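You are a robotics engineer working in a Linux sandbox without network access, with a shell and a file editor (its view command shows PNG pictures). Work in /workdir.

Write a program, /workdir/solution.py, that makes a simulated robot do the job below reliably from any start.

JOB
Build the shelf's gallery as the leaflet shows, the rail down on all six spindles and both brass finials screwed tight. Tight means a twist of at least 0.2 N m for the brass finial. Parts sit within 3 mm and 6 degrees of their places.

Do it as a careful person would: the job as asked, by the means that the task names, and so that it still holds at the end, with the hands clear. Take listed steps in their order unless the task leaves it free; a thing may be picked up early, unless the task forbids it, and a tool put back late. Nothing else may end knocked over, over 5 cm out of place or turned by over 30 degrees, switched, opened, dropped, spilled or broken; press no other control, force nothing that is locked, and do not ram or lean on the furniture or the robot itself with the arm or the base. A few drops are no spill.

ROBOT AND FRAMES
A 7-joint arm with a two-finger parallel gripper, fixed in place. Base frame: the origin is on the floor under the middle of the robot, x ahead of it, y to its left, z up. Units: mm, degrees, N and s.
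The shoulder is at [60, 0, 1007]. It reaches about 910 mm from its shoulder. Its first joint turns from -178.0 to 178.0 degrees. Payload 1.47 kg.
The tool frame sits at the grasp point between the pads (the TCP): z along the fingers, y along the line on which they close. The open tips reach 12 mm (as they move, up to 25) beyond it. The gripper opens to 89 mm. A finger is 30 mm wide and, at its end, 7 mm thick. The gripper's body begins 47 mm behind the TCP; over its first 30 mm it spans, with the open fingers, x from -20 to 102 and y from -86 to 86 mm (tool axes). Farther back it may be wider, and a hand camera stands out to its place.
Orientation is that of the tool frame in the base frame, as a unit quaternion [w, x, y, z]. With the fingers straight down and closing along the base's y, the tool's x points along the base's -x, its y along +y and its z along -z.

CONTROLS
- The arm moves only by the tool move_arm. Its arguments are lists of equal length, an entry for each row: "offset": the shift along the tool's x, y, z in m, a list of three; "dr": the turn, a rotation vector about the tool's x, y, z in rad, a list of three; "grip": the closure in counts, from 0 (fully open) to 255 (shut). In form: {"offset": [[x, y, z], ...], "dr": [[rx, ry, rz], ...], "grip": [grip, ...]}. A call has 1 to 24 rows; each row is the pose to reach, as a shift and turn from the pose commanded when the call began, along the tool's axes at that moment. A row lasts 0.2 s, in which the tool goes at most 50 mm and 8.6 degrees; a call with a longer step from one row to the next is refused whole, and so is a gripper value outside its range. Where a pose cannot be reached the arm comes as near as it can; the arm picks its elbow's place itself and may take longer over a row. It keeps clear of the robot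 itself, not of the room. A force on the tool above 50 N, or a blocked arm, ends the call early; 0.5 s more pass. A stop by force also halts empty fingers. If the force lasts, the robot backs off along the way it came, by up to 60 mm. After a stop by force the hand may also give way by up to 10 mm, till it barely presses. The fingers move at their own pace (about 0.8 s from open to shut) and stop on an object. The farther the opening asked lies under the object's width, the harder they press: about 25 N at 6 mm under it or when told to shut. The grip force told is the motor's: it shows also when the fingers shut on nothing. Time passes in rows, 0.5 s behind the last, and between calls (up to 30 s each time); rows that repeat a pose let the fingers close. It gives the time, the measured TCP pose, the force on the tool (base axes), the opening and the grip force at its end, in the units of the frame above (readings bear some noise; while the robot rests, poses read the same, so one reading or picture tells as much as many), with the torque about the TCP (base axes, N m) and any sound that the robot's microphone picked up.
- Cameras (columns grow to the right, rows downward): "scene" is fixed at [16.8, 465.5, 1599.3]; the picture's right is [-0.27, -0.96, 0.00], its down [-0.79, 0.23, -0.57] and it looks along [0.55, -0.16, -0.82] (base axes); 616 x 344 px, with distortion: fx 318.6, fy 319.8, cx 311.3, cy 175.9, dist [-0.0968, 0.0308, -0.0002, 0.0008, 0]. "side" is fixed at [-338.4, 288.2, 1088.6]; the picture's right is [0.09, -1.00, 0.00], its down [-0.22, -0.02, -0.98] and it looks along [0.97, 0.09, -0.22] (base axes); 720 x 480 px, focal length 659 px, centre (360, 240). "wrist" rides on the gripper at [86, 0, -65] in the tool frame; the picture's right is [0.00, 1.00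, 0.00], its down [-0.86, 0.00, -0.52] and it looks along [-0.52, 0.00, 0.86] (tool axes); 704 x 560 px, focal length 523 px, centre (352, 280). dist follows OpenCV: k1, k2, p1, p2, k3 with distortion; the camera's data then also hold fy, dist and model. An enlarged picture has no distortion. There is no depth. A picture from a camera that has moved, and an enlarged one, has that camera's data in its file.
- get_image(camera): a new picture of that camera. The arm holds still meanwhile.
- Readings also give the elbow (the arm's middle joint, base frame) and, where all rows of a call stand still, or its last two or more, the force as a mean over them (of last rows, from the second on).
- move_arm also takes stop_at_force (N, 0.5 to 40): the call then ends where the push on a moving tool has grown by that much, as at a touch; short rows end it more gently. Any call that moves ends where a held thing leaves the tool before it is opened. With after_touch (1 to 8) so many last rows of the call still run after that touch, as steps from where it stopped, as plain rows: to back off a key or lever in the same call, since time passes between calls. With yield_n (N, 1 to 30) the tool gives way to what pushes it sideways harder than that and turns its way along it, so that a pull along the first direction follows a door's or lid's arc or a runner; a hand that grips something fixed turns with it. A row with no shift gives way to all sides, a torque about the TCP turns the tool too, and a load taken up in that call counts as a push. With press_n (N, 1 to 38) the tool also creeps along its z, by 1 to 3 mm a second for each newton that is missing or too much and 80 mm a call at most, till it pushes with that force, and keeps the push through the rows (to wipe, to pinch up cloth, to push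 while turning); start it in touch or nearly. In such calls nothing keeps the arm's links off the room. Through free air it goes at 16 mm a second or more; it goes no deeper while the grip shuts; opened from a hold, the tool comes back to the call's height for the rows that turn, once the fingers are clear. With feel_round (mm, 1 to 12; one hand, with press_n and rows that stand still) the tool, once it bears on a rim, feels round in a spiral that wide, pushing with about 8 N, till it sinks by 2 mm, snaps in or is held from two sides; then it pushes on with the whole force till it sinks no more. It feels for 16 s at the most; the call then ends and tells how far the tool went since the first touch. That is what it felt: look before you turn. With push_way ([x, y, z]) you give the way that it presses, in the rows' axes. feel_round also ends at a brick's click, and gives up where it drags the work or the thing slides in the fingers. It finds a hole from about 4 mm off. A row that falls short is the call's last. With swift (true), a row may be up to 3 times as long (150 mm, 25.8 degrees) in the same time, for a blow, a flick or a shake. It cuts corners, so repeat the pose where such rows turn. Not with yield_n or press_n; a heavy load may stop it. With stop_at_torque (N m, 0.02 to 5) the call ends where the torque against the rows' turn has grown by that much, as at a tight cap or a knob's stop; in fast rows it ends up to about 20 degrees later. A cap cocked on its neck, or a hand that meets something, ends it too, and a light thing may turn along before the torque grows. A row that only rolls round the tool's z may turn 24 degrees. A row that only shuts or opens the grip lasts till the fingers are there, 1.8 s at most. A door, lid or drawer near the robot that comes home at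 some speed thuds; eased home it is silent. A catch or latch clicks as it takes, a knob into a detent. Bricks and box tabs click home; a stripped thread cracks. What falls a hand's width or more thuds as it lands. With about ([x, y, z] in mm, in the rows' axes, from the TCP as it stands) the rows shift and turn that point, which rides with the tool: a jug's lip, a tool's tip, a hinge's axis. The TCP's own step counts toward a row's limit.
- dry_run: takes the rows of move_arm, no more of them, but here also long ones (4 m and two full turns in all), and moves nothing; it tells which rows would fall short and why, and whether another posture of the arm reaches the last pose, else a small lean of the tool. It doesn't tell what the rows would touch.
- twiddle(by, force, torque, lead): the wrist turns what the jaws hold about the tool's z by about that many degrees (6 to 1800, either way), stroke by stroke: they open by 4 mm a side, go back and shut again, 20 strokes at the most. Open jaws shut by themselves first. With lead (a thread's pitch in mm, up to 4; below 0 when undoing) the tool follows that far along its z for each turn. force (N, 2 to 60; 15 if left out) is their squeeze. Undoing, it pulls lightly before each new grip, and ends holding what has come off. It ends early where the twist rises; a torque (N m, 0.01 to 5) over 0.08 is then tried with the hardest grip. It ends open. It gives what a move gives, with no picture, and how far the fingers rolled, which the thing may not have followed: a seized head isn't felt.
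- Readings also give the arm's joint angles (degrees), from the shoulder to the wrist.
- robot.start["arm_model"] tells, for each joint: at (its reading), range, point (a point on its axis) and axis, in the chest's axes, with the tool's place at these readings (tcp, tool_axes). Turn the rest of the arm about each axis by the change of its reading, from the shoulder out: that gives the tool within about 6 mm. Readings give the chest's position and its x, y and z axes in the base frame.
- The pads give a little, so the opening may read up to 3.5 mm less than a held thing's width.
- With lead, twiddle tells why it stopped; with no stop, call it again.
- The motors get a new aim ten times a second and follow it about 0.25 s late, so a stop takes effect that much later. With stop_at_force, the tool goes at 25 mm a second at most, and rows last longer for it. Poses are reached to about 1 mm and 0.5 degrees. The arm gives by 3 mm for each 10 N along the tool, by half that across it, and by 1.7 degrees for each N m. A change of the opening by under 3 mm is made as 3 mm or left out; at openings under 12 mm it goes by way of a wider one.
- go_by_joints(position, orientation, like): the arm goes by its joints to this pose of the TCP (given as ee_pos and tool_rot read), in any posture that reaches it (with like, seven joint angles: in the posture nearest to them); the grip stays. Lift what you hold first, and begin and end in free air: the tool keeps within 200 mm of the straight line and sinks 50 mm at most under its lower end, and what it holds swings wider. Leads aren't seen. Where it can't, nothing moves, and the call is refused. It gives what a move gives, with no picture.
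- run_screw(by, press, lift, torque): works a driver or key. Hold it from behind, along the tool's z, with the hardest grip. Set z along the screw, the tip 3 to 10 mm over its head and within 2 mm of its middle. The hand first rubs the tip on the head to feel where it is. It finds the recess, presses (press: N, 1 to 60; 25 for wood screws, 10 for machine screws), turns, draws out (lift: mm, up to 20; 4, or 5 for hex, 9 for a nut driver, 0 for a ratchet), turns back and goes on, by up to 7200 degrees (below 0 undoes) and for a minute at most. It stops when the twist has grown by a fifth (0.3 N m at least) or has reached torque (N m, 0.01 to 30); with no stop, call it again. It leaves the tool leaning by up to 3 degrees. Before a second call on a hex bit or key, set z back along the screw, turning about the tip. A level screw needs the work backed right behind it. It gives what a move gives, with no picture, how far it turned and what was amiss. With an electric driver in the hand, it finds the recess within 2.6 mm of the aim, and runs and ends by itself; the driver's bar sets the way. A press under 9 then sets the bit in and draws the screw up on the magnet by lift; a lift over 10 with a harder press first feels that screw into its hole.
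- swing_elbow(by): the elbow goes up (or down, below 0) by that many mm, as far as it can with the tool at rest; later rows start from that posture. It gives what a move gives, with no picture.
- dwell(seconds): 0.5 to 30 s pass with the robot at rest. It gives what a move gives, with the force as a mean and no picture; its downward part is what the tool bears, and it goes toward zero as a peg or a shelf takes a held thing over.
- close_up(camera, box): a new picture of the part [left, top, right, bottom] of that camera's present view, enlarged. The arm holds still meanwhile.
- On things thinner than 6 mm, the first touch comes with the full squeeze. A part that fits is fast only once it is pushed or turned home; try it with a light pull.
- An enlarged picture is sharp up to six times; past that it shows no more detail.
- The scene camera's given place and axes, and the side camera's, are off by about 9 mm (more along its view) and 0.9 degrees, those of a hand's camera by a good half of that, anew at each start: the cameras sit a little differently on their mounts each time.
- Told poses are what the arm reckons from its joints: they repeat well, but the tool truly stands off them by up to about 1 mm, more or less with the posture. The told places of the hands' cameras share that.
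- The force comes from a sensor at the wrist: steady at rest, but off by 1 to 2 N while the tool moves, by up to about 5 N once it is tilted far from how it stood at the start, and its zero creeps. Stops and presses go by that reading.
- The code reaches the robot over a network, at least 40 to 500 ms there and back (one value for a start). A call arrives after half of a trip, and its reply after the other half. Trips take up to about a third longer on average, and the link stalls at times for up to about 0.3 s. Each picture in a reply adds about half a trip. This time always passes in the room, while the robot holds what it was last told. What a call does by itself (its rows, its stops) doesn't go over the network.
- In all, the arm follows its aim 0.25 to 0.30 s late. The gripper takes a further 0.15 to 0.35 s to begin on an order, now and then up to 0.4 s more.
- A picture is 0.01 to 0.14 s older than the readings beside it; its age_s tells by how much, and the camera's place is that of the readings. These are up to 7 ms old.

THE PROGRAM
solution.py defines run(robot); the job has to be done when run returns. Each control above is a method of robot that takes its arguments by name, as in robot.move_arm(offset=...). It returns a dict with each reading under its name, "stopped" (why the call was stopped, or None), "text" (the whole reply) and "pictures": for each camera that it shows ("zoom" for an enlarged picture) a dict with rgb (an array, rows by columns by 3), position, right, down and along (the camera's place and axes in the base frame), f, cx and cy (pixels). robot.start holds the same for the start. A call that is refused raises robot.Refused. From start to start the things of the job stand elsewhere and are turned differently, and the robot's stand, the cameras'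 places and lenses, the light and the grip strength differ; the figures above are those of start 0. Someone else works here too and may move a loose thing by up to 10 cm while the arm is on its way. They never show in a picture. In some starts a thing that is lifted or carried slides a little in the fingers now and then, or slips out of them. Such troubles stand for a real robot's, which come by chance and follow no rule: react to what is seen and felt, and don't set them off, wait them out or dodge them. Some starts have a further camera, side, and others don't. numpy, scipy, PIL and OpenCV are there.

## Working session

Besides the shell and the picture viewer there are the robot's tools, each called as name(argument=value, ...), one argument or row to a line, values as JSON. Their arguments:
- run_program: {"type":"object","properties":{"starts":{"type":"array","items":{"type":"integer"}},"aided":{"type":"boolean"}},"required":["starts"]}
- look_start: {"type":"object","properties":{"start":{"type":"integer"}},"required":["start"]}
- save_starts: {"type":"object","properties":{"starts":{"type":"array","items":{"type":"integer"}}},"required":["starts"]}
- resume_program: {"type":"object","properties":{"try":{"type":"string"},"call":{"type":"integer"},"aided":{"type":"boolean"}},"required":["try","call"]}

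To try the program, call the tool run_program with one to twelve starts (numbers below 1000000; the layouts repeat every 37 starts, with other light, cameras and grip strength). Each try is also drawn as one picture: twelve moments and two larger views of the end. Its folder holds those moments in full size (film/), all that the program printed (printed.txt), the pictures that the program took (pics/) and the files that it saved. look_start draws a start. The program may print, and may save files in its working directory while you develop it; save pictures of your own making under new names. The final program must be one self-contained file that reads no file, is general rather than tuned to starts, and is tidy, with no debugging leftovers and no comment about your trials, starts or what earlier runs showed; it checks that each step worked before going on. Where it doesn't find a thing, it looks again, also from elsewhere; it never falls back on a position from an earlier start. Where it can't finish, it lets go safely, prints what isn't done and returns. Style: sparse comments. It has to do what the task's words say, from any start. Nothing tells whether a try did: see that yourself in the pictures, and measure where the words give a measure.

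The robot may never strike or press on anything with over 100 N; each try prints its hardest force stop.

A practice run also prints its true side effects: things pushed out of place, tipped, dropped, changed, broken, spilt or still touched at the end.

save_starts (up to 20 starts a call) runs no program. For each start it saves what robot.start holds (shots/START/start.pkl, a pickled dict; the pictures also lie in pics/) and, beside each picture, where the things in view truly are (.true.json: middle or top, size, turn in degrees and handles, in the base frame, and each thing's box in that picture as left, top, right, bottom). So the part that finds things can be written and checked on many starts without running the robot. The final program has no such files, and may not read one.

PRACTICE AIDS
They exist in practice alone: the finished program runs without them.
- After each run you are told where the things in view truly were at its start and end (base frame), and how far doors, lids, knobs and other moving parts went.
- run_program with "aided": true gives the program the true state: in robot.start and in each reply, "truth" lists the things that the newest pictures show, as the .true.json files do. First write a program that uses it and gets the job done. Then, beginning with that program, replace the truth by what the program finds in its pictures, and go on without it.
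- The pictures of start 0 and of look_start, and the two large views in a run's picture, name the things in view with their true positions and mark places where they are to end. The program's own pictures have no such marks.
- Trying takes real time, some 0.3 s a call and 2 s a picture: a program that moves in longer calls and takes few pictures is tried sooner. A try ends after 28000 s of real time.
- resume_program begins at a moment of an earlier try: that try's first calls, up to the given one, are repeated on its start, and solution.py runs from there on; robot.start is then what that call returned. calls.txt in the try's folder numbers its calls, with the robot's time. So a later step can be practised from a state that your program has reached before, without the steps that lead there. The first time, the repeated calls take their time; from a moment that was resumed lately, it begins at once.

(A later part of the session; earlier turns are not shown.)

```bash
cd /workdir && cat src/a_base.py src/b_vision.py src/c_kinds.py
```

```text
import math
from functools import lru_cache

import cv2
import numpy as np
from scipy.optimize import least_squares
from scipy.spatial.distance import cdist
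from scipy.spatial.transform import Rotation

UP = np.array([0.0, 0.0, 1.0])


def unit(v):
    v = np.asarray(v, float)
    return v / (np.linalg.norm(v, axis=-1, keepdims=True) + 1e-12)


def norm(v):
    return float(np.linalg.norm(v))


def flat(v):
    return np.array([v[0], v[1], 0.0])


def heading(deg):
    return np.array([math.cos(math.radians(deg)), math.sin(math.radians(deg)), 0.0])


def bearing(v):
    return math.degrees(math.atan2(v[1], v[0]))


def angle(a, b):
    return math.degrees(math.acos(float(np.clip(unit(a) @ unit(b), -1, 1))))


def turn(axis, deg):
    return Rotation.from_rotvec(unit(axis) * math.radians(deg)).as_matrix()


def rotvec(R):
    return Rotation.from_matrix(R).as_rotvec()


def from_rotvec(v):
    return Rotation.from_rotvec(v).as_matrix()


def align(a, b):
    """The smallest turn that takes direction a to b."""
    c = np.cross(unit(a), unit(b))
    return turn(c if norm(c) > 1e-9 else across(a), angle(a, b))


def across(a):
    return unit(np.cross(a, [1, 0, 0] if abs(unit(a)[0]) < 0.9 else [0, 1, 0]))


def pose(R, p):
    T = np.eye(4)
    T[:3, :3], T[:3, 3] = R, p
    return T


def inv(T):
    return pose(T[:3, :3].T, -T[:3, :3].T @ T[:3, 3])


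def apply(T, p):
    return np.asarray(p, float) @ T[:3, :3].T + T[:3, 3]


def shifted(T, v):
    return pose(T[:3, :3], T[:3, 3] + v)


def turned(T, R, about):
    return pose(R @ T[:3, :3], about + R @ (T[:3, 3] - about))


def frame(z, y):
    z = unit(z)
    y = unit(y - (y @ z) * z)
    return np.column_stack([np.cross(y, z), y, z])


def blend(A, B, t):
    return pose(A[:3, :3] @ from_rotvec(t * rotvec(A[:3, :3].T @ B[:3, :3])), A[:3, 3] + t * (B[:3, 3] - A[:3, 3]))


def gap(A, B):
    return norm(A[:3, 3] - B[:3, 3]), math.degrees(norm(rotvec(A[:3, :3].T @ B[:3, :3])))


class Kinematics:
    """Closed-form kinematics of the arm; the last joint's angle spans its redundancy."""
    LINKS = [(0, 0, 0), (0, -90, 0), (0, 90, 293), (52.5, 90, 0), (77.5, 90, 342.5), (0, 90, 0), (76, -90, 247)]

    def __init__(self, start):
        model = start['arm_model']
        self.shoulder = np.array(start['chest position']) + model['point'][0]
        self.low, self.high = np.array(model['range'], float).T

    def frames(self, q):
        q = np.radians(np.atleast_2d(q) * [1, 1, 1, -1, 1, 1, 1] + [0, 0, 0, 180, 0, 0, 0])
        T = np.tile(pose(np.eye(3), self.shoulder), (len(q), 1, 1))
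        out = []
        for i, (a, alpha, d) in enumerate(self.LINKS):
            c, s = np.cos(q[:, i]), np.sin(q[:, i])
            ca, sa = math.cos(math.radians(alpha)), math.sin(math.radians(alpha))
            M = np.zeros((len(q), 4, 4))
            M[:, 0, 0], M[:, 0, 1], M[:, 0, 3] = c, -s, a
            M[:, 1, 0], M[:, 1, 1], M[:, 1, 2], M[:, 1, 3] = s * ca, c * ca, -sa, -sa * d
            M[:, 2, 0], M[:, 2, 1], M[:, 2, 2], M[:, 2, 3] = s * sa, c * sa, ca, ca * d
            M[:, 3, 3] = 1
            T = T @ M
            out.append(T)
        return np.stack(out, 1)

    def postures(self, T, q7=None):
        q7 = np.radians(np.arange(-170, 171, 5.0) if q7 is None else q7)
        R, z7 = T[:3, :3], T[:3, 2]
        x6 = np.outer(np.cos(q7), R[:, 0]) - np.outer(np.sin(q7), R[:, 1])
        z6 = np.cross(x6, z7)
        W = T[:3, 3] - 247 * z7 - 76 * x6 - self.shoulder
        L = np.linalg.norm(W, axis=1)
        l1, l2 = math.hypot(293, 52.5), math.hypot(342.5, 77.5)
        b1, b2 = math.atan2(52.5, 293), math.atan2(77.5, 342.5)
        ok = (L < l1 + l2 - 0.5) & (L > 200)
        q7, x6, z6, W, L = q7[ok], x6[ok], z6[ok], W[ok], L[ok]
        w = W / L[:, None]
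        at_wrist = np.arccos((L * L + l2 * l2 - l1 * l1) / (2 * L * l2))
        at_shoulder = np.arccos((L * L + l1 * l1 - l2 * l2) / (2 * L * l1))
        q4 = math.pi - at_wrist - at_shoulder - b1 - b2
        e1 = unit(z6 - np.sum(z6 * w, 1)[:, None] * w)
        e2 = np.cross(w, e1)
        g = at_wrist + b2
        c = np.sum(z6 * w, 1) / np.tan(g) / (np.sum(z6 * e1, 1) + 1e-12)
        out = []
        for sign in (1, -1):
            n = c[:, None] * e1 + sign * np.sqrt(np.clip(1 - c * c, 0, 1))[:, None] * e2
            z5 = np.cos(g)[:, None] * w - np.sin(g)[:, None] * n
            h = (at_shoulder + b1)[:, None]
            z3, x3 = np.cos(h) * w + np.sin(h) * n, np.sin(h) * w - np.cos(h) * n
            z4 = np.cross(x3, z3)
            x4 = np.cos(q4)[:, None] * x3 + np.sin(q4)[:, None] * z3
            x5 = np.cross(z5, z6)
            q5 = np.arctan2(np.sum(np.cross(x4, x5) * z5, 1), np.sum(x4 * x5, 1))
            q6 = np.arctan2(np.sum(np.cross(x5, x6) * z6, 1), np.sum(x5 * x6, 1))
            for flip in (1, -1):
                q2 = flip * np.arccos(np.clip(z3[:, 2], -1, 1))
                q1 = np.arctan2(flip * z3[:, 1], flip * z3[:, 0])
                z2 = np.column_stack([-np.sin(q1), np.cos(q1), 0 * q1])
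                x2 = np.cross(z2, z3)
                q3 = np.arctan2(np.sum(np.cross(x2, x3) * z3, 1), np.sum(x2 * x3, 1))
                out.append(np.degrees(np.column_stack([q1, q2, q3, math.pi - q4, q5, q6, q7]))[np.abs(c) <= 1])
        q = np.vstack(out)
        return q[np.all((q > self.low + 3) & (q < self.high - 3), 1)]


CAMERA = pose(frame([-0.517, 0, 0.856], [-0.856, 0, -0.517]), [86, 0, -64.3])


class Lens:
    """What is learnt about the wrist camera: the error of its mount and how pine looks to it."""

    def __init__(self):
        self.mount = np.eye(4)
        self.pine = np.log([167, 142, 110]).astype(np.float32)


class View:
    """A wrist picture with its camera."""

    def __init__(self, picture, lens, opening, load=None):
        u, _, v = np.linalg.svd(np.column_stack([picture['right'], picture['down'], picture['along']]))
        self.told = pose(u @ v, picture['position'])
        self.tool = self.told @ inv(CAMERA)
        self.f = float(picture['f'])
        self.centre = np.array([picture['cx'], picture['cy']]) - 0.5
        self.rgb = np.asarray(picture['rgb'])
        self.size = np.array(self.rgb.shape[1::-1])
        self.opening = opening
        self.hand = finger_pieces(opening) + ([] if load is None else [load])
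        self.logs = np.log(cv2.GaussianBlur(self.rgb.astype(np.float32), (0, 0), 0.8) + 12)
        self.adopt(lens)

    def adopt(self, lens):
        self.pose = self.told @ lens.mount
        self.back = inv(self.pose)
        self.eye = self.pose[:3, 3]
        self.pine = lens.pine
        self.maps = {}
        hand = silhouette(self, self.tool, self.hand)
        self.free = 1 - cv2.dilate(hand, np.ones((2 * int(0.005 * self.f) + 1,) * 2, np.uint8))

    def project(self, P):
        c = apply(self.back, P)
        return c[..., :2] / np.maximum(c[..., 2:], 1.0) * self.f + self.centre

    def scale(self, P):
        """Pixels per millimetre at P."""
        return self.f / max(apply(self.back, P)[2], 1.0)

    def on_level(self, uv, z):
        uv = np.asarray(uv, float)
        ray = np.concatenate([(uv - self.centre) / self.f, np.ones(uv.shape[:-1] + (1,))], -1) @ self.pose[:3, :3].T
        return self.eye + ray * ((z - self.eye[2]) / np.minimum(ray[..., 2:], -1e-3))

    def inside(self, uv, margin=0):
        return np.all((uv >= margin) & (uv <= self.size - 1 - margin), -1)

    def sees(self, P, margin=2):
        uv = self.project(P)
        return self.inside(uv, margin) & (lookup(self.free, uv) > 0)

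    def colour(self, name):
        """From 0 to 1, how much each pixel has that colour."""
        if not self.maps:
            red, light, blue = cv2.split(self.logs - self.pine)
            red, blue = red - light, blue - light
            green = np.minimum(ramp(-red - 0.8 * blue, 0.1, 0.24), ramp(-red, 0.1, 0.18)) * ramp(light, -1.3, -1)
            brass = ramp(0.7 * red - blue, 0.15, 0.33)
            gleam = ramp(light, 0.15, 0.3) * ramp(red - blue, -0.4, -0.25)
            brass = np.maximum(brass, gleam * cv2.morphologyEx(brass, cv2.MORPH_CLOSE, np.ones((21, 21), np.uint8)))
            white = ramp(blue - red + 0.25 * light, 0.15, 0.3) * ramp(light, -0.7, -0.3) * (1 - np.maximum(green, brass))
            grey = ramp(-cv2.blur(red + 0.3 * blue, (3, 3)), -0.03, 0.06)
            plain = ramp(light, -1.2, -0.9) * (1 - np.maximum(np.maximum(white, green), brass))
            self.maps = {'green': green, 'brass': brass, 'white': white, 'grey': grey * plain, 'brown': (1 - grey) * plain}
        return self.maps[name]

    def spots(self, scale):
        """How much darker each pixel is than what lies round it, for spots as small as a hole."""
        kernel = cv2.getStructuringElement(cv2.MORPH_RECT, (int(11 * scale) | 1,) * 2)
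        return cv2.morphologyEx(self.logs.mean(2), cv2.MORPH_BLACKHAT, kernel)


def ramp(x, low, high):
    return np.clip((x - low) / (high - low), 0, 1)


def lookup(image, uv):
    i = np.clip(np.rint(uv), 0, np.array(image.shape[1::-1]) - 1).astype(int)
    return image[i[..., 1], i[..., 0]]


def sample(image, uv):
    uv = np.asarray(uv, np.float32)
    return cv2.remap(image, uv[..., 0], uv[..., 1], cv2.INTER_LINEAR, borderMode=cv2.BORDER_REPLICATE)


def paint(shape, outlines):
    mask = np.zeros(shape, np.uint8)
    for uv in outlines:
        cv2.fillConvexPoly(mask, cv2.convexHull(np.clip(uv * 16, -2e5, 2e5).astype(np.int32)), 1, cv2.LINE_8, 4)
    return mask


def silhouette(view, T, pieces):
    return paint(view.rgb.shape[:2], [view.project(apply(T, p)) for p in pieces])


def box(x, y, z):
    return np.array([[a, b, c] for a in x for b in y for c in z], float)


def ring(r, z, n=48):
    t = np.arange(n) * 2 * math.pi / n
    return np.column_stack([r * np.cos(t), r * np.sin(t), np.full(n, z)])


def lathe(profile, n=48):
    return [np.vstack([ring(r0, z0, n), ring(r1, z1, n)]) for (z0, r0), (z1, r1) in zip(profile, profile[1:]) if z1 > z0]


def mirrored(half):
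    return [(-z, r) for z, r in half[::-1]] + half


def tip_reach(opening):
    """How far the finger tips stand beyond the TCP."""
    return math.sqrt(55.0 ** 2 - (opening / 2 - 8.8) ** 2) - 29.7


def finger_pieces(opening):
    pieces = [box((-15.2, 15.2), (0, 7), (-39, 0)), box((-8, 8), (7, 14), (-39, -7)),
              box((-15, 15), (1, 21), (-60, -36)), box((-12, 12), (5, 36), (-70, -50))]
    return [(p + [0, opening / 2, tip_reach(opening)]) * [1, side, 1] for side in (1, -1) for p in pieces]


def outline(view, T, pieces, step):
    """Points of the silhouette of a union of convex pieces, with their outward normals in the picture."""
    shapes = [view.project(apply(T, p)) for p in pieces]
    points, normals = [], []
    for piece, uv in zip(pieces, shapes):
        i = cv2.convexHull(uv.astype(np.float32), returnPoints=False, clockwise=False)[:, 0]
        j = np.roll(i, -1)
        length = np.linalg.norm(piece[j] - piece[i], axis=1) + 1e-9
        total = np.concatenate([[0], np.cumsum(length)])
        s = np.arange(step / 2, total[-1], step)
        k = np.searchsorted(total, s) - 1
        t = ((s - total[k]) / length[k])[:, None]
        points.append(piece[i[k]] * (1 - t) + piece[j[k]] * t)
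        normals.append(unit(uv[j] - uv[i])[k][:, ::-1] * [1, -1])
    points, normals = np.vstack(points), np.vstack(normals)
    uv = view.project(apply(T, points))
    keep = view.inside(uv, 4)
    if len(pieces) > 1:
        mask = paint(view.rgb.shape[:2], shapes)
        keep &= (lookup(mask, uv + 1.8 * normals) == 0) & (lookup(mask, uv + 3.5 * normals) == 0)
    return points[keep], normals[keep]


# Weights on log R, G, B that rise from the surroundings into a thing of that colour.
TINTS = {'green': (-3.0, 3.6, -0.6), 'brass': (0.6, 0.6, -1.2), 'white': (-1.2, 0.0, 1.7), 'dark': (-0.6, -0.3, 0.0),
         'grey': (-3.0, 4.5, -1.2), 'pine': (0.3, 1.2, -1.2)}


def find_edges(view, uv, normals, tint, reach):
    """For each point, the offset along its normal to the best edge, and that edge's strength; with no tint any edge counts."""
    t = np.arange(-math.ceil(reach) - 3, math.ceil(reach) + 4, 1.0)
    line = uv[:, None] + t[None, :, None] * normals[:, None]
    side = normals[:, None, ::-1] * [1.0, -1.0]
    logs = sum(sample(view.logs, line + k * side) for k in (-1, 0, 1)) / 3
    drop = (logs[:, :-4] + 2 * logs[:, 1:-3] - 2 * logs[:, 3:-1] - logs[:, 4:]) / 3
    signed = drop @ TINTS[tint] if tint else 0.4 * np.linalg.norm(drop, axis=2)
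    strength = np.maximum(signed, 0) + 0.15 * np.linalg.norm(drop, axis=2) * (signed > -0.02)
    strength[:, 1:-1] *= (strength[:, 1:-1] >= strength[:, :-2]) & (strength[:, 1:-1] >= strength[:, 2:])
    t, strength = t[3:-3], strength[:, 1:-1]
    best = np.argmax(np.sqrt(strength) * np.exp(-0.25 * (t / reach) ** 2), 1)
    # The lens blurs in linear light, so that is where the edge is halfway.
    offset, span = t[best], np.arange(-3, 3.1, 0.5)
    for _ in range(2):
        line = uv[:, None] + (offset[:, None] + span)[..., None] * normals[:, None]
        light = sum(sample(view.rgb, line + k * side).astype(float) ** 2.2 for k in (-1, 0, 1))
        inner, outer = light[:, :2].mean(1), light[:, -2:].mean(1)
        way = (inner - outer) / (inner + outer + 1) ** 2
        share = np.einsum('ijk,ik->ij', light - outer[:, None], way) / (np.sum((inner - outer) * way, 1)[:, None] + 1e-12)
        offset = offset + np.clip(np.clip(share[:, 1:-1], -0.1, 1.1).sum(1) * 0.5 - 2.75, -1, 1)
    return offset, strength[np.arange(len(uv)), best]


def fit(place, spreads, views, contour, reaches):
    """Moves a model's contours onto the pictures' edges.

    place(x) is the model's pose and spreads the range expected of x; contour(view, T) lists
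    (points, normals, tint); reaches are the search ranges in mm. Returns the pose and the
    share of the contour that lies on an edge.
    """
    x = np.zeros(len(spreads))
    prior = np.diag(1 / np.square(np.array(spreads, float)))
    for reach in list(reaches) + [None]:
        T = place(x)
        nearby = [T] + [place(x + d) for d in np.eye(len(x)) * 1e-3]
        misses, slopes, weights, hits = [], [], [], []
        for view in views:
            for points, normals, tint in contour(view, T):
                if len(points) < 3:
                    continue
                uv = np.array([view.project(apply(M, points)) for M in nearby])
                scale = view.scale(apply(T, points.mean(0)))
                pixels = max((reach or reaches[-1]) * scale, 2.0)
                offset, strength = find_edges(view, uv[0], normals, tint, pixels)
                spread = max(0.3 * pixels, 0.6)
                misses.append(offset / spread)
                slopes.append(np.sum((uv[1:] - uv[0]) * normals, 2).T / 1e-3 / spread)
                weights.append(0.3 * ramp(strength, 0.02, 0.1))
                hits.append((np.abs(offset) < max(1.0, 0.35 * scale)) & (strength > 0.03))
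        if not hits:
            return T, 0.0
        if reach is None:
            return T, np.concatenate(hits).sum() / max(sum(map(len, hits)), 12)
        r, J, weight = np.concatenate(misses), np.vstack(slopes), np.concatenate(weights)
        move = np.zeros(len(x))
        for soft in (4.0, 3.0, 2.0, 1.6, 1.6):
            w = weight / (1 + ((J @ move - r) / soft) ** 2) ** 2
            move = np.linalg.solve(J.T @ (J * w[:, None]) + prior, J.T @ (w * r) - prior @ x)
        x += move


def nudged(T, x):
    """T shifted by x[:3] mm and turned by x[3:] degrees about its own axes."""
    return T @ pose(from_rotvec(np.radians(np.append(x[3:], np.zeros(6 - len(x))))), x[:3])


def slid(T, x):
    """A flat thing's pose, shifted by x[:3] mm and turned by x[3] degrees about the vertical."""
    return T @ pose(turn(UP, x[3]), x[:3])


class Plan:
    """The pictures laid out on a level grid, for finding flat shapes."""
    CELL = 2.5

    def __init__(self, views, level):
        feet = np.array([v.on_level(v.centre, level) for v in views])
        self.middle = (feet.min(0) + feet.max(0)) / 2
        self.n = int((np.linalg.norm(feet - self.middle, axis=1).max() + 330) / self.CELL)
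        span = np.arange(-self.n, self.n + 1) * self.CELL
        self.grid = np.stack(np.meshgrid(span, span, [0]), -1)[:, :, 0] + flat(self.middle)
        self.views = views

    def layer(self, image_of, level):
        """The mean of what the pictures show at that level; 0 where none sees it."""
        total, count = np.zeros((2,) + self.grid.shape[:2], np.float32)
        for view in self.views:
            uv = view.project(self.grid + level * UP)
            seen = sample(view.free, uv) * view.inside(uv, 2)
            total += seen * sample(image_of(view), uv)
            count += seen
        return total / np.maximum(count, 1)

    def cover(self, T, piece):
        return paint(self.grid.shape[:2], [(apply(T, piece) - self.middle)[:, :2] / self.CELL + self.n])

    def match(self, terms, level, headings):
        """The best pose for a pattern and its score; each term is a layer, a weight and a rectangle (x, x, y, y)."""
        size, pad = 2 * self.n + 1, 100
        best = (None, -math.inf)
        for deg in headings:
            M = cv2.getRotationMatrix2D((self.n, self.n), float(deg), 1) + [[0, 0, pad], [0, 0, pad]]
            sums, score = {}, 0
            for layer, weight, rectangle in terms:
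                if id(layer) not in sums:
                    sums[id(layer)] = cv2.integral(cv2.warpAffine(layer, M, (size + 2 * pad,) * 2), sdepth=cv2.CV_32F)
                x0, x1, y0, y1 = (int(math.floor(v / self.CELL + 1)) + pad for v in rectangle)
                S = sums[id(layer)]
                strip = S[y1:y1 + size] - S[y0:y0 + size]
                score = score + (strip[:, x1:x1 + size] - strip[:, x0:x0 + size]) * (weight / (x1 - x0) / (y1 - y0))
            _, top, _, (i, j) = cv2.minMaxLoc(score)
            if top > best[1]:
                R = turn(UP, deg)
                best = (pose(R, flat(self.middle) + R @ [i - self.n, j - self.n, 0] * self.CELL + level * UP), top)
        return best


def surround(layer, weight, x, y, width):
    """Pattern terms for the four strips round a rectangle."""
    return [(layer, weight / 4, r) for r in ((-x - width, -x, -y, y), (x, x + width, -y, y),
                                             (-x, x, -y - width, -y), (-x, x, y, y + width))]


class Kind:
    """A turned part: its colour, its painted profile as (z, radius), and the tilts in which it lies at rest."""

    def __init__(self, name, tint, profile, tilts, pegs=()):
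        self.name, self.tint, self.profile, self.tilts = name, tint, profile, tilts
        self.pieces, self.rough = lathe(profile), lathe(profile, 16)
        self.foot, self.head = profile[0][0], profile[-1][0]
        self.radius = max(r for _, r in profile)
        self.pegged = bool(pegs)
        self.reversible = profile[0][1] == profile[-1][1]
        whole = [(-z, r) for z, r in pegs[::-1]] + list(profile) + list(pegs)
        self.whole = np.array(whole).T
        heights = np.union1d(self.whole[0], np.arange(whole[0][0], whole[-1][0], 4.0))
        self.points = np.vstack([ring(np.interp(z, *self.whole), z, 14) for z in heights])
        slopes = np.degrees(np.arctan2(*np.diff(profile, axis=0).T[::-1]))
        bends = np.abs(np.diff(np.concatenate([[90], slopes, [-90]])))
        self.rings = np.vstack([ring(r, z, int(4 * r)) for (z, r), bend in zip(profile, bends) if bend > 38])

    def resting_height(self, tilt):
        return -min(z * math.cos(math.radians(tilt)) - r * math.sin(math.radians(tilt)) for z, r in self.profile)

    def contour(self, view, T):
        return [(*outline(view, T, self.pieces, max(1.0, 2.5 / view.scale(T[:3, 3]))), self.tint)]

    def creases(self, view, T):
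        """The sharp rings, which show in any light."""
        rays = unit(apply(inv(T), view.eye) - self.rings)
        probes = self.rings[:, None] + rays[:, None] * np.geomspace(0.6, 40, 16)[:, None]
        buried = np.linalg.norm(probes[..., :2], axis=2) < np.interp(probes[..., 2], *self.whole, 0, 0) - 0.05
        points = self.rings[~buried.any(1) & view.inside(view.project(apply(T, self.rings)), 4)]
        along = view.project(apply(T, points + 0.01 * np.cross(UP, points))) - view.project(apply(T, points))
        return [(points, unit(along)[:, ::-1] * [1, -1], None)]


SPINDLE = mirrored([(5.1, 7.95), (14.6, 4.65), (18.05, 6.55), (21.7, 4.3), (23.5, 7.5), (28.5, 7.5)])
PEGS = [(28.6, 3), (34, 3), (36.5, 1.5)]
WHITE = Kind('white spindle', 'white', SPINDLE, (90,), PEGS)
GREEN = Kind('green spindle', 'green', SPINDLE, (90,), PEGS)
POST = Kind('post', 'green', mirrored([(5.4, 11.5), (9.55, 8.6), (13.5, 10.55), (17.5, 8.55), (20.55, 12), (28.5, 12)]), (90,))
FINIAL = Kind('finial', 'brass', [(-18.65, 9), (-16.7, 9), (-13.7, 5.9), (-8.4, 7.8), (-4.85, 12.4), (4.7, 12.3), (12.35, 1.9)], (76, 92, 143))

# The shelf's frame lies on its top, in the middle of the row, with y toward its free side.
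ROW = [POST, WHITE, GREEN, WHITE, WHITE, GREEN, WHITE, POST]
SLOTS = box((np.arange(8) - 3.5) * 52, [0], [0])
SHELF_HEIGHT, BOARD_HEIGHT, HOLE_RADIUS, RAIL_LEVEL = 22, 9, 3.3, 57
SHELF = box((-210, 210), (-25, 95), (-SHELF_HEIGHT, 0))
ROD = Kind('rod', 'brass', [(0, 3), (78.9, 3), (80, 1.9)], ())
RAIL = box((-200, 200), (-11, 11), (-6.5, 6.5))
SPINDLE_BOARD = box((-75, 75), (-100, 100), (-BOARD_HEIGHT, 0))
HOLDERS = np.array([[-35, -55, 10], [35, -55, 10], [-35, 5, 10]])
HOLDER = box((-15, 15), (-15, 15), (-10, 0))
RAIL_BOARD = box((-150, 150), (-35, 35), (-BOARD_HEIGHT, 0))
BARS = [box((x - 3, x + 3), (-25, 25), (0, 8)) for x in (-105, 105)]
# The leaflet's frame lies on the table, in the middle of its front edge; the sheet leans back.
LEAFLET = box((-210, 210), (0, 193), (0, 3))
SHEET = box((-210, 210), (0, 3), (0, 300))
SHEET_LEAN = pose(turn([1, 0, 0], -28), [0, 0, 0])
```

```bash
cd /workdir && cat src/d_space.py src/e_arm.py
```

```text
def hand_boxes(opening):
    """The hand as boxes in tool axes, one side of its mirror plane: lows and highs."""
    y, z = opening / 2, tip_reach(opening)
    boxes = np.array([
        (-15.2, y, z - 42, 15.2, y + 7, z), (-8.5, y, z - 42, 8.5, y + 14, z - 7),
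        (-16, y, z - 72, 16, y + 21, z - 38), (-13, y, z - 90, 13, y + 37, z - 51), (-10, y, z - 100, 10, y + 54, z - 62),
        (-29, -55, -80, 29, 55, -45), (-36, -56, -115, 36, 56, -80), (-44, -54, -190, 44, 54, -115),
        (-64, -22, -133, -30, 22, -82), (70, -25, -111, 119, 25, -59), (30, -13, -145, 92, 13, -88)])
    return boxes[:, :3], boxes[:, 3:]


@lru_cache(64)
def hand_corners(opening):
    low, high = hand_boxes(opening)
    corners = np.concatenate([np.where(k, high, low) for k in box((0, 1), (0, 1), (0, 1))])
    return np.vstack([corners, corners * [1, -1, 1]])


def box_distance(points, low, high):
    d = np.maximum(low - points, points - high)
    return np.linalg.norm(np.maximum(d, 0), axis=-1) + np.minimum(d.max(-1), 0)


def box_edges(corners, step):
    low, high = corners.min(0), corners.max(0)
    spans = [np.linspace(a, b, int((b - a) / step) + 2) for a, b in zip(low, high)]
    return np.vstack([box(*[spans[k] if k == axis else (low[k], high[k]) for k in range(3)]) for axis in range(3)])


class Solid:
    """An obstacle: a box, given by its corners, or else points on its outside."""

    def __init__(self, T, points):
        self.bounds = (points.min(0), points.max(0)) if len(points) == 8 else None
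        self.points = apply(T, box_edges(points, 5) if self.bounds else points)
        self.back = inv(T)
        self.middle = (self.points.min(0) + self.points.max(0)) / 2
        self.radius = np.linalg.norm(self.points - self.middle, axis=1).max()

    def distance(self, points):
        if self.bounds:
            return box_distance(apply(self.back, points), *self.bounds)
        return cdist(points, self.points).min(1)


class Space:
    """The table's height and the things on it, for keeping the arm clear."""

    def __init__(self, table):
        self.table = table
        self.solids = {}

    def near(self, P, reach, skip=()):
        return [s for name, s in self.solids.items() if name not in skip and norm(s.middle - P) < s.radius + reach]

    def hand_clearance(self, T, opening, skip=(), load=None):
        low, high = hand_boxes(opening)
        corners = apply(T, hand_corners(opening))
        least = corners[:, 2].min() - self.table
        solids = self.near(apply(T, [0, 0, -60]), 190, skip)
        if solids and least > -1:
            points = apply(inv(T), np.vstack([s.points for s in solids]))
            points[:, 1] = np.abs(points[:, 1])
            points = points[np.all((points > low.min(0) - 30) & (points < high.max(0) + 30), 1)]
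            least = min([least, box_distance(points[:, None], low, high).min(initial=30)]
                        + [s.distance(corners).min() for s in solids if s.bounds])
        if load is not None:
            least = min(least, self.load_clearance(apply(T, load), skip))
        return least

    def load_clearance(self, points, skip=()):
        middle = points.mean(0)
        solids = self.near(middle, np.linalg.norm(points - middle, axis=1).max() + 30, skip)
        return min([points[:, 2].min() - self.table] + [s.distance(points).min() for s in solids])

    def arm_clearance(self, frames):
        elbow, wrist, flange = frames[3, :3, 3], frames[5, :3, 3], apply(frames[6], [0, 0, -200])
        bend = wrist - 180 * frames[4, :3, 2]
        points = np.vstack([np.linspace(elbow, bend, 3), np.linspace(bend, wrist, 4), np.linspace(wrist, flange, 3)])
        boxes = [s for s in self.near(wrist, 400) if s.bounds]
        return min([points[:, 2].min() - self.table - 45] + [s.distance(points).min() for s in boxes]) - 62

    def hidden(self, eye, points, skip=()):
        """Which of the points lie behind another thing, seen from eye."""
        out = np.zeros(len(points), bool)
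        rays = unit(points - eye)
        far = np.linalg.norm(points - eye, axis=1)
        for s in self.near(points.mean(0), 200, skip):
            if not s.bounds:
                along = rays @ (s.points - eye).T
                off = np.sum((s.points - eye) ** 2, 1) - along ** 2
                out |= np.any((off < 9) & (along < far[:, None] - 3), 1)
            else:
                o, d = apply(s.back, eye), rays @ s.back[:3, :3].T + 1e-9
                a, b = (s.bounds[0] - o) / d, (s.bounds[1] - o) / d
                enter, leave = np.minimum(a, b).max(1), np.maximum(a, b).min(1)
                out |= (leave - enter > 2) & (enter < far - 4)
        return out


class Trouble(Exception):
    """A step didn't work; the caller looks again and retries."""


def downward(p, camera_bearing, tilt=0):
    """A tool pose with the fingers down and the camera toward a bearing; tilt raises the camera's side."""
    x = heading(camera_bearing)
    return pose(np.column_stack([x, np.cross(x, UP), -UP]) @ turn([0, 1, 0], tilt), p)


class Arm:
    FULL = 88.8

    def __init__(self, robot, space):
        self.robot, self.space = robot, space
        self.model = Kinematics(robot.start)
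        self.lens = Lens()
        self.load = None
        self.read(robot.start)
        self.aim = self.pose.copy()
        self.counts = self.counts_for(self.opening)

    def read(self, reply):
        w, x, y, z = reply['tool_rot']
        self.pose = pose(Rotation.from_quat([x, y, z, w]).as_matrix(), reply['ee_pos'])
        self.q = np.array(reply['joint angles'], float)
        self.opening = float(reply['width'])
        self.force, self.torque = np.array(reply['wrist_force']), np.array(reply['ft_torque'])
        self.stopped = reply.get('stopped') or ''
        self.text = reply['text']

    def counts_for(self, opening):
        return int(np.clip(round((self.FULL - opening) / 0.3483), 0, 255))

    def look(self):
        return View(self.robot.get_image(camera='wrist')['pictures']['wrist'], self.lens, self.opening, self.load)

    def rows(self, poses, counts=None, **options):
        """Runs through the poses; returns whether the call ran to its end."""
        counts = counts or [self.counts] * len(poses)
        steps = [inv(self.aim) @ T for T in poses]
        self.read(self.robot.move_arm(offset=[(D[:3, 3] / 1000).tolist() for D in steps],
                                      dr=[rotvec(D[:3, :3]).tolist() for D in steps], grip=counts, **options))
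        self.counts = counts[-1]
        miss, twist = gap(self.pose, poses[-1])
        if 'press_n' in options or 'yield_n' in options:
            self.settle()
        elif self.stopped or miss > 2.5 + 0.35 * norm(self.force) or twist > 2 + 2 * norm(self.torque):
            path = [self.aim] + list(poses)
            path = [blend(A, B, t) for A, B in zip(path, path[1:]) for t in np.linspace(0, 1, 21)]
            self.settle()
            nearest = min(path, key=lambda T: np.dot(gap(T, self.aim), (1, 1)))
            if np.dot(gap(nearest, self.aim), (1, 1)) < 2.5:
                self.aim = nearest
            self.stopped = self.stopped or 'fell short'
        else:
            self.aim = poses[-1].copy()
        return not self.stopped

    def settle(self):
        """Takes the commanded pose from the readings, allowing for how far the arm gives."""
        z = self.pose[:3, 2]
        push = self.force if norm(self.force) > 3 else np.zeros(3)
        self.aim = shifted(self.pose, -0.15 * (push + (push @ z) * z))

    def line(self, T, step=25, **options):
        distance, twist = gap(self.aim, T)
        n = max(1, math.ceil(distance / step), math.ceil(twist / 7))
        return self.follow([blend(self.aim, T, (i + 1) / n) for i in range(n)], **options)

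    def follow(self, poses, **options):
        return all(self.rows(poses[i:i + 24], **options) for i in range(0, len(poses), 24))

    def touch(self, T, force=4.0, gently=10):
        """Goes toward T, slowly over the last millimetres; returns whether it met something on the way."""
        distance, twist = gap(self.aim, T)
        gently = min(gently, distance)
        left = np.concatenate([np.linspace(distance, gently, math.ceil((distance - gently) / 5) + 1)[1:],
                               np.linspace(gently, 0, max(math.ceil(gently / 1.5), math.ceil(twist / 7)) + 1)[1:]])
        if self.follow([blend(T, self.aim, d / max(distance, 1e-6)) for d in left], stop_at_force=force):
            return False
        if 'force' not in self.stopped:
            raise Trouble('the arm was stopped: ' + self.stopped)
        return True

    def go(self, T, step=25):
        if not self.line(T, step):
            raise Trouble('the arm was stopped: ' + self.stopped)

    def press(self, **options):
        """Pushes down lightly and gives way sideways, so that a chamfer can guide what is held."""
        self.rows([self.aim] * 10, press_n=6, push_way=(-self.aim[2, :3]).tolist(), **(options or {'yield_n': 1}))

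    def twiddle(self, by, **options):
        self.read(self.robot.twiddle(by=by, **options))
        self.settle()
        self.counts = self.counts_for(self.opening)

    def open_to(self, opening):
        if self.counts != self.counts_for(opening):
            self.rows([self.aim] * 2, [self.counts_for(opening)] * 2)

    def strain(self, q):
        """How awkward postures are."""
        q = np.atleast_2d(q)
        over = np.maximum(np.abs(q - [0, 20, 0, 95, 0, 55, 0]) - [95, 60, 40, 55, 70, 65, 125], 0)
        return 0.3 * np.abs(q[:, 2]) + 0.1 * np.abs(q[:, 4]) + over @ [4, 1, 1, 3, 1, 1.5, 1.5]

    def posture(self, T, near=None, fine=False):
        """The best posture for a pose and its cost, or None."""
        Q = self.model.postures(T, np.arange(-172, 173, 1.0 if fine else 4.0))
        Q = Q[(Q[:, 3] > 30) & (np.abs(Q[:, 2]) < 110) & (Q[:, 5] > -50)]
        if not len(Q):
            return None, math.inf
        cost = self.strain(Q)
        rank = cost if near is None else 0.3 * cost + np.abs(Q - near).sum(1)
        return Q[np.argmin(rank)], cost[np.argmin(rank)]

    def reachable(self, poses):
        """The cost of passing through the poses in one posture."""
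        q, worst = self.posture(poses[0])
        for T in poses[1:]:
            if q is None:
                break
            last, (q, cost) = q, self.posture(T, q)
            worst = math.inf if q is None or np.abs(q - last).max() > 50 else max(worst, cost)
        return worst

    def lowest(self, T, opening=None):
        """The height of the hand's lowest point: with the given opening, or as it is and with its load."""
        points = hand_corners(opening or self.opening)
        if opening is None and self.load is not None:
            points = np.vstack([points, self.load])
        return (points @ T[2, :3]).min() + T[2, 3]

    def raised(self, q, height):
        T = self.model.frames(q)[0, -1]
        rise = height - self.lowest(T)
        if rise < 5:
            return q
        for back in (0, 30, 70, 130):
            up, _ = self.posture(shifted(T, rise * UP - back * unit(flat(T[:3, 3] - self.model.shoulder))), q, True)
            if up is not None:
                return up
        return q

    def room(self, a, b, margin):
        """Whether the straight way in joint angles from a to b stays clear."""
        ends = self.model.frames(np.array([a, b]))[:, -1]
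        distance, twist = gap(*ends)
        n = int(distance / 15 + twist / (3 if self.load is not None else 7) + np.abs(a - b).max() / 10) + 2
        clear = [self.space.hand_clearance(T, self.opening, load=self.load) for T in ends]
        for t, F in zip(np.linspace(0, 1, n), self.model.frames(np.linspace(a, b, n))):
            need = min(margin, clear[0] - 2 + 0.2 * t * distance, clear[1] - 2 + 0.2 * (1 - t) * distance)
            if self.space.hand_clearance(F[-1], self.opening, load=self.load) < need or self.space.arm_clearance(F) < 0:
                return False
        return True

    def route(self, goal):
        ends = self.model.frames(np.array([self.q, goal]))[:, -1]
        distance, twist = gap(*ends)
        if distance < 70 and np.abs(goal - self.q).max() < 50 and self.room(self.q, goal, 12):
            return [goal]
        for height in (115, 150, 200, 290) if self.load is None else (80, 100, 120, 150, 200, 290):
            a, b = (self.raised(q, self.space.table + height) for q in (self.q, goal))
            if not (self.room(self.q, a, 12) and self.room(b, goal, 12)):
                continue
            if self.room(a, b, 12):
                return [a, b, goal]
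            for lift in (15, 30):
                middle = (a + b) / 2 - [0, lift, 0, 0, 0, lift, 0]
                if self.room(a, middle, 12) and self.room(middle, b, 12):
                    return [a, middle, b, goal]
        raise Trouble('no clear way for the arm')

    def jump(self, q, T=None, split=True):
        """Goes straight in joint angles to a posture; by rows along that way if the robot declines."""
        T = self.model.frames(q)[0, -1] if T is None else T
        x, y, z, w = Rotation.from_matrix(T[:3, :3]).as_quat()
        try:
            self.read(self.robot.go_by_joints(position=T[:3, 3].tolist(), orientation=[w, x, y, z], like=q.tolist()))
        except self.robot.Refused:
            if split:
                self.jump((self.q + q) / 2, None, False)
                return self.jump(q, T, False)
            way = self.model.frames(np.linspace(self.q, q, int(np.abs(q - self.q).max() / 20) + 2))[1:-1, -1]
            for P in list(way) + [T]:
                self.go(P)
            return
        self.aim = T.copy()
        if self.stopped or gap(self.pose, T)[0] > 4:
            self.settle()
            raise Trouble('the arm was stopped: ' + self.stopped)

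    def travel(self, T):
        """Goes to a pose through free air, over the things on the table."""
        goal, _ = self.posture(T, fine=True)
        if goal is None:
            raise Trouble('out of reach')
        for q in self.route(goal)[:-1]:
            if np.abs(q - self.q).max() > 1 and np.abs(q - goal).max() > 1e-6:
                self.jump(q)
        self.jump(goal, T)

    def aimed(self, P, distance, camera_bearing, tilt):
        """The tool pose from which the camera has P in the middle of its picture."""
        T = downward(np.zeros(3), camera_bearing, tilt)
        return shifted(T, P - apply(T @ CAMERA @ self.lens.mount, [0, -0.06 * distance, distance]))

    def viewpoint(self, points, distance, skip=(), apart=(), side=None):
        """A pose to see the points from: at an angle to the eyes in apart, or as near to a given side as may be."""
        P = points.mean(0)
        options = []
        for swing in range(-180, 180, 20):
            for tilt in (-20, -5, 10, 25, 40, 55, 65):
                for far in (distance, distance * 1.35):
                    T = self.aimed(P, far, bearing(self.aim[:3, 0]) + swing, tilt)
                    eye = apply(T, CAMERA[:3, 3])
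                    cost = abs(angle(eye - P, UP) - 30) if side is None else 2 * angle(eye - P, side)
                    cost += 0.1 * abs(swing) + (far - distance) / 4 + sum(3 * max(0, 38 - angle(eye - P, e - P)) for e in apart)
                    options.append((cost, T, eye))
        best, least = None, math.inf
        for cost, T, eye in sorted(options, key=lambda o: o[0]):
            if cost >= least:
                break
            cost += 0.5 * self.posture(T)[1]
            if cost < least and self.space.hand_clearance(T, self.opening, load=self.load) > 20:
                cost += 150 * self.space.hidden(eye, points, skip).mean()
                if cost < least:
                    best, least = T, cost
        if best is None:
            raise Trouble('no place to look from')
        return best
```

```bash
cd /workdir && cat src/f_find.py
```

```text
class Part:
    def __init__(self, kind, T):
        self.kind, self.pose = kind, T

    @property
    def centre(self):
        return self.pose[:3, 3]

    @property
    def axis(self):
        return self.pose[:3, 2]


def hole_contour(view, T, centres, radius):
    points, normals = [np.zeros((0, 3))], [np.zeros((0, 2))]
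    for centre in centres:
        rim = ring(radius, 0, 16) + centre
        if view.sees(apply(T, rim), 6).all():
            points.append(rim)
            normals.append(unit(view.project(apply(T, rim + ring(0.1, 0, 16))) - view.project(apply(T, rim))))
    return np.vstack(points), np.vstack(normals), 'dark'


def visible(view, T, contour, space=None, skip=()):
    """The contour without what the fingers or other things hide."""
    out = []
    for points, normals, tint in contour:
        world = apply(T, points)
        keep = view.sees(world, 4)
        if space and keep.any():
            keep[keep] = ~space.hidden(view.eye, world[keep], skip)
        out.append((points[keep], normals[keep], tint))
    return out


def fit_block(views, T0, corners, tint, reaches, spreads=(6, 6, 1.5, 3), space=None, skip=()):
    """Fits a box that lies flat."""
    return fit(lambda x: slid(T0, x), spreads, views,
               lambda view, T: visible(view, T, [(*outline(view, T, [corners], 5), tint)], space, skip), reaches)


def fit_part(views, part, reaches, spreads=(5, 5, 5, 12, 12), space=None, skip=()):
    T, share = fit(lambda x: nudged(part.pose, x), spreads, views,
                   lambda view, T: visible(view, T, part.kind.contour(view, T), space, [part, *skip]), reaches)
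    return Part(part.kind, T), share


def fit_held(view, kind, hold):
    """A part's pose in the fingers and the share of its edges that show; it may have slid or swung from hold."""
    def fitted(start, spreads):
        T, share = fit(lambda x: view.tool @ nudged(start, x), spreads, [view], kind.creases, (0.9, 0.6, 0.4))
        return inv(view.tool) @ T, share

    slopes = [cv2.Sobel(cv2.GaussianBlur(view.logs.mean(2), (0, 0), 0.9), cv2.CV_32F, *d) for d in ((1, 0), (0, 1))]
    slides = box(np.arange(-8, 8.1, 0.7), [0], np.arange(-16, 16.1, 0.7))
    rated = []
    for deg in np.arange(-40, 41, 2.5):
        start = nudged(hold, [0, 0, 0, 0, deg])
        points, (nu, nv) = [a.T for a in kind.creases(view, view.tool @ start)[0][:2]]
        uv = view.project(apply(view.tool @ start, points.T + slides[:, None]))
        du, dv = (sample(g, uv) for g in slopes)
        edge = np.clip(np.abs(du * nu + dv * nv) - 1.5 * np.abs(du * nv - dv * nu), 0, 0.15)
        score = np.mean(edge * view.inside(uv), 1)
        rated.append((score.max(), nudged(start, slides[score.argmax()])))
    options = [fitted(start, (2, 0.5, 2, 0.7, 4)) for _, start in sorted(rated, key=lambda r: -r[0])[:8]]
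    still, share = fitted(hold, (0.4, 0.5, 0.4, 0.5, 0.7))
    moved = max(options, key=lambda o: o[1])
    fit_held.q=(share,moved[1],inv(hold)@still,inv(hold)@moved[0])
    return moved if moved[1] > share + 0.06 else (still, share)


def find_row(views, level, seated, railed):
    """Roughly where the shelf's row is, from its holes and rods and from what already stands on it."""
    plan = Plan(views, level)
    if railed:
        return plan.match(rail_pattern(plan, level + 66), level, range(0, 180, 1))

    def widened(image_of, z):
        def image(view):
            scale = view.scale(view.on_level(view.centre, level))
            return cv2.dilate(image_of(view, scale), np.ones((int(12 * scale) | 1,) * 2, np.uint8))
        return plan.layer(image, level + z)

    holes = widened(lambda view, scale: ramp(view.spots(scale), 0.4, 0.7), 0)
    layers = {tint: widened(lambda view, _: view.colour(tint), 40) for tint in ('brass', 'green', 'white')}
    terms = []
    for k, (x, _, _) in enumerate(SLOTS):
        layer = layers[ROW[k].tint] if k in seated else layers['brass'] if ROW[k] is POST else holes
        terms.append((layer, 1 / 8, (x - 3, x + 3, -3, 3)))
        terms += [(layer, -1 / 16, (x + d - 3, x + d + 3, -3, 3)) for d in (-26, 26)]
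    terms.append((layers['white'], -0.5 * (not seated), (-150, 150, -8, 8)))
    return plan.match(terms, level, np.arange(0, 360 if seated else 180, 1.5))


def hole_centres(view, row):
    """The slots whose holes show in a picture, with the holes' middles."""
    scale = view.scale(row[:3, 3])
    spots = view.spots(scale) * view.free
    _, _, stats, centres = cv2.connectedComponentsWithStats((spots > 0.4).astype(np.uint8))
    area, longest = stats[:, 4] / scale ** 2, stats[:, 2:4].max(1) / scale
    centres = centres[(area > 12) & (area < 70) & (longest < 12)]
    out = []
    for slot in SLOTS[1:-1]:
        P = apply(row, slot)
        off = np.linalg.norm(view.on_level(centres, P[2]) - P, axis=1)
        if len(off) and off.min() < 20:
            middle = centres[off.argmin()]
            rim = view.project(P + ring(HOLE_RADIUS, 0, 24)) - view.project(P)
            normals = unit(np.roll(rim, -1, 0) - np.roll(rim, 1, 0))[:, ::-1] * [-1, 1]
            for _ in range(2):
                offset, _ = find_edges(view, middle + rim, normals, 'dark', 2)
                middle = middle + np.linalg.lstsq(normals, offset, rcond=None)[0]
            if view.sees(view.on_level(middle + 1.5 * rim, P[2]), 2).all():
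                out.append((slot, middle))
    return out


def calibrate(views, row):
    """The camera's mount and the row's pose, from the holes seen from several sides, and the fit's error in pixels."""
    sightings = [(view, slot, uv) for view in views for slot, uv in hole_centres(view, row)]
    if len(sightings) < 14:
        return np.eye(4), row, math.inf

    def misses(x):
        mount, T = nudged(np.eye(4), x[:6]), slid(row, x[6:])
        seen = [(view, apply(inv(view.told @ mount) @ T, slot), uv) for view, slot, uv in sightings]
        return np.concatenate([c[:2] / c[2] * view.f + view.centre - uv for view, c, uv in seen] + [x[:3] / 30])

    result = least_squares(misses, np.zeros(10), loss='soft_l1', f_scale=0.5)
    return nudged(np.eye(4), result.x[:6]), slid(row, result.x[6:]), np.percentile(np.abs(result.fun), 85)


def rail_pattern(plan, level):
    white = plan.layer(lambda view: view.colour('white'), level)
    return [(white, 1, (-197, 197, -6, 6))] + [(white, -0.5, (-200, 200, y, y + 10)) for y in (-28, 18)] \
        + [(white, -0.05, (x, x + 15, -6, 6)) for x in (-218, 203)]


def rail_contour(view, T):
    """The rail's outline, the edge between the two long faces that show, and its end holes."""
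    eye, half = apply(inv(T), view.eye), RAIL.max(0)
    corner = np.sign(eye) * half
    contour = [(*outline(view, T, [RAIL], 3), 'white')]
    if np.all(np.abs(eye[1:]) - half[1:] > 0.12 * norm(eye[1:])):
        points = box(np.arange(-195, 196, 4), [corner[1]], [corner[2]])
        along = view.project(apply(T, points + [1, 0, 0])) - view.project(apply(T, points))
        seen = view.inside(view.project(apply(T, points)), 4)
        contour.append((points[seen], unit(along[seen])[:, ::-1] * [1, -1], None))
    ends = [P for P in SLOTS[::7] + [0, 0, corner[2]] if angle(eye - P, corner * UP) < 60]
    return contour + [hole_contour(view, T, ends, HOLE_RADIUS + 0.3)]


def fit_rail(views, T0, space=None):
    """The rail's pose near T0, whatever its roll, and the share of its edges that show."""
    def fitted(start, reaches, edges):
        return fit(lambda x: nudged(start, x), (8, 8, 8, 25, 3, 3), views,
                   lambda view, T: visible(view, T, rail_contour(view, T)[:edges], space, ['rail']), reaches)

    rough = fitted(T0, (7, 4, 2), 1)[0]
    span = np.arange(-24, 24.1, 0.5)
    grid = apply(rough, box(np.arange(-190, 191, 10), span, span)).reshape(39, len(span) ** 2, 3)
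    sections = []
    for view in views:
        uv = view.project(grid)[view.sees(grid[:, len(span) ** 2 // 2], 20)]
        if len(uv) > 4:
            slope = np.hypot(*np.gradient(view.logs.mean(2)))
            edges = np.sqrt(sample(slope, uv)).sum(0).reshape(len(span), -1)
            sections.append((edges - cv2.blur(edges, (11, 11)), apply(inv(rough), view.eye)))
    shifts = box([0], span[26:-26], span[26:-26])
    rated = []
    for roll in range(0, 180, 5):
        corners = RAIL[:4] @ turn([1, 0, 0], roll).T
        score = np.zeros(len(shifts))
        for edges, eye in sections:
            for corner in sorted(corners, key=lambda c: -c[1:] @ eye[1:])[:3]:
                score += sample(edges, ((shifts + corner)[None, :, :0:-1] + 24) * 2)[0]
        rated.append((score.max(), nudged(rough, [*shifts[score.argmax()], roll])))
    starts = [T0, rough] + [T for _, T in sorted(rated, key=lambda r: -r[0])[:10]]
    return max((fitted(T, (2, 1.2, 0.8, 0.7), 3) for T in starts), key=lambda r: r[1])


def fit_held_rail(view, hold):
    """The rail's pose in the fingers and the share of its edges that show; its ends are out of sight."""
    def fitted(start):
        T, share = fit(lambda x: view.tool @ nudged(start, x), (0.01, 0.5, 3, 0.3, 3, 0.5), [view], rail_contour, (3, 1.5, 0.8, 0.5))
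        return inv(view.tool) @ T, share
    starts = [turned(shifted(hold, z * UP), turn([0, 1, 0], deg), hold[:3, 3]) for z in (0, 5) for deg in (0, 6, -6, 14, -14)]
    return max(map(fitted, starts), key=lambda r: r[1] - 0.002 * sum(gap(r[0], hold)))


def find_table(plan, table):
    """The outline of as much of the table's top as the pictures show."""
    brown = cv2.blur(plan.layer(lambda view: view.colour('brown'), table), (7, 7)) > 0.45
    brown = cv2.morphologyEx(brown.astype(np.uint8), cv2.MORPH_OPEN, np.ones((7, 7), np.uint8))
    _, labels, stats, _ = cv2.connectedComponentsWithStats(brown)
    large = (stats[:, 4] * plan.CELL ** 2 > 20000)[labels] & (brown > 0)
    return cv2.boxPoints(cv2.minAreaRect(plan.grid[large][:, :2].astype(np.float32)))


def within(outline, P):
    """How far a point lies inside an outline."""
    return cv2.pointPolygonTest(outline, (float(P[0]), float(P[1])), True)


def find_leaflet(plan, table, shelf):
    def paper(view):
        size = int(14 * view.scale(view.on_level(view.centre, table))) | 1
        return cv2.morphologyEx(view.colour('white'), cv2.MORPH_CLOSE, np.ones((size, size), np.uint8))
    white = plan.layer(paper, table)
    terms = [(white, 0.6, (-205, 205, 3, 25)), (white, 0.4, (-205, 205, 25, 100)), (white, -1, (-210, 210, -25, -3)),
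             (white, -0.1, (-240, -213, -10, 25)), (white, -0.1, (213, 240, -10, 25))]
    T, score = plan.match(terms, table, bearing(shelf[:3, 3]) - 90 + np.arange(-70, 71, 1.5))
    return T if score > 0.6 else None


def find_boards(plan, table, taken, rail):
    """The boards that show, as corners and pose; taken is where none can lie, rail where one may be hidden."""
    level = table + BOARD_HEIGHT
    grey = plan.layer(lambda view: view.colour('grey') + 0.8 * view.colour('white'), level)
    boards = []
    for corners in (SPINDLE_BOARD, SPINDLE_BOARD, RAIL_BOARD):
        x, y, _ = corners.max(0)
        inner = np.where(rail, 0.6, grey * (1 - taken)).astype(np.float32)
        outer = np.where(rail | taken, 0.3, grey).astype(np.float32)
        T, score = plan.match([(inner, 1, (-x, x, -y, y))] + surround(outer, -1, x, y, 12), level, range(0, 180, 2))
        T, share = fit_block(plan.views, T, corners, 'grey', (5, 2.5, 1.5), (6, 6, 1, 3))
        if score > 0.1 and share > 0.25:
            boards.append((corners, T))
            taken = taken | plan.cover(T, corners)
    return boards


def templates(view, kind, R, P, scale, size):
    """A part's silhouette and the band round it, drawn at scale pixels per millimetre."""
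    shrink = scale / view.scale(P)
    shapes = [(view.project(apply(pose(R, P), p)) - view.project(P)) * shrink + size for p in kind.rough]
    inside = paint((2 * size + 1,) * 2, shapes)
    band = cv2.dilate(inside, np.ones((7, 7), np.uint8)) - cv2.dilate(inside, np.ones((3, 3), np.uint8))
    return inside.astype(np.float32), band.astype(np.float32)


def guesses(tint):
    """The ways in which a part of that colour may rest: kind, turn and height of its middle above the support."""
    for kind in (WHITE, GREEN, POST, FINIAL):
        if kind.tint == tint:
            yield kind, np.eye(3), -kind.foot + (10 if kind in (WHITE, GREEN) else 0)
            for tilt in kind.tilts:
                for deg in range(0, 180, 15) if kind.reversible else range(0, 360, 30):
                    yield kind, turn(UP, deg) @ turn([0, 1, 0], tilt), kind.resting_height(tilt)


def best_guesses(layers, tint, around, reach, table):
    """The parts of that colour near a point that explain most of the pictures, and how well they do."""
    scale, size = 0.7, 32
    half = size + int((reach + 30) * scale)
    span = np.arange(-reach, reach + 1, 1.5)
    grid = box(span, span, (0, BOARD_HEIGHT, SHELF_HEIGHT)).reshape(len(span), -1, 3) + [around[0], around[1], table]
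    patches = []
    for view, (evidence, own, unknown) in layers.items():
        if view.inside(view.project(around), -20 * view.scale(around)):
            shrink = scale / view.scale(around)
            M = np.column_stack([np.eye(2) * shrink, half - view.project(around) * shrink])
            evidence, own, unknown = (cv2.warpAffine(a, M, (2 * half + 1,) * 2) for a in (evidence, own, unknown))
            patches.append((view, M, (evidence * unknown, own * unknown, unknown)))
    found = []
    for kind, R, height in guesses(tint) if patches else ():
        score = seen = whole = 0
        for view, M, (evidence, own, known) in patches:
            inside, band = templates(view, kind, R, np.array([around[0], around[1], table + 5 + height]), scale, size)
            uv = view.project(grid + height * UP) @ M[:, :2].T + M[:, 2] - size
            gain, spill, area = (cv2.matchTemplate(a, b, cv2.TM_CCORR) for a, b in ((evidence, inside), (own, band), (known, inside)))
            score = score + sample(gain - 0.8 * spill * area / band.sum(), uv)
            seen, whole = seen + sample(area, uv), max(whole, inside.sum())
        i = np.unravel_index(np.argmax(score), grid.shape[:2])
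        found.append((score[i], Part(kind, pose(R, grid[i] + height * UP)), score[i] / max(seen[i], whole)))
    found.sort(key=lambda f: -f[0])
    return [(part, quality) for score, part, quality in found[:8] if score > 0.7 * found[0][0] and quality > 0.15]


def identify(views, layers, tint, around, table, space):
    """The part of that colour near a point, or None."""
    options = best_guesses(layers, tint, around, 40, table)
    options = options and best_guesses(layers, tint, options[0][0].centre, 10, table)
    fits = [(*fit_part(views, part, (4, 2, 1.2), space=space), quality) for part, quality in options if quality > 0.3]
    if fits:
        part, share, quality = max(fits, key=lambda f: f[1] + 0.3 * f[2])
        if share > (0.38 if tint == 'brass' else 0.5):
            return part


def find_parts(views, known, table, top, space=None):
    """The loose turned parts in the pictures; known lists the pose and pieces of what isn't one."""
    unknown = {view: view.free.astype(np.float32) for view in views}

    def explain(T, pieces, margin):
        for view in views:
            unknown[view] *= 1 - cv2.dilate(silhouette(view, T, pieces), np.ones((int(2 * margin * view.scale(T[:3, 3])) | 1,) * 2, np.uint8))

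    for T, pieces in known:
        explain(T, pieces, 3)
    parts = []
    for tint in ('green', 'brass', 'white'):
        seeds, layers = [], {}
        for view in views:
            own = view.colour(tint)
            other = np.max([view.colour(t) for t in ('green', 'brass', 'white') if t != tint], 0)
            layers[view] = (2 * own - 1 + other * (1 - own), own, unknown[view])
            scale = view.scale(view.on_level(view.centre, table + 35))
            own = cv2.resize(own * unknown[view], None, fx=0.5 / scale, fy=0.5 / scale, interpolation=cv2.INTER_AREA)
            blob = cv2.GaussianBlur(own, (0, 0), 2.2) - cv2.GaussianBlur(own, (0, 0), 8)
            for v, u in np.argwhere((blob > 0.25) & (blob == cv2.dilate(blob, np.ones((7, 7), np.uint8)))):
                seeds.append((blob[v, u], view, (np.array([u, v]) + 0.5) * 2 * scale - 0.5))
        failed = []
        for _, view, uv in sorted(seeds, key=lambda seed: -seed[0]):
            around = view.on_level(uv, table + (15 if tint == 'brass' else 35))
            while lookup(unknown[view], uv) and within(top, around) > -25 and not any(norm(around - P) < 15 for P in failed):
                part = identify(views, layers, tint, around, table, space)
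                if part and within(top, part.centre) > -5 and all(norm(part.centre - p.centre) > 10 for p in parts):
                    parts.append(part)
                    explain(part.pose, part.kind.rough, 2)
                else:
                    failed.append(around)
    return parts
```

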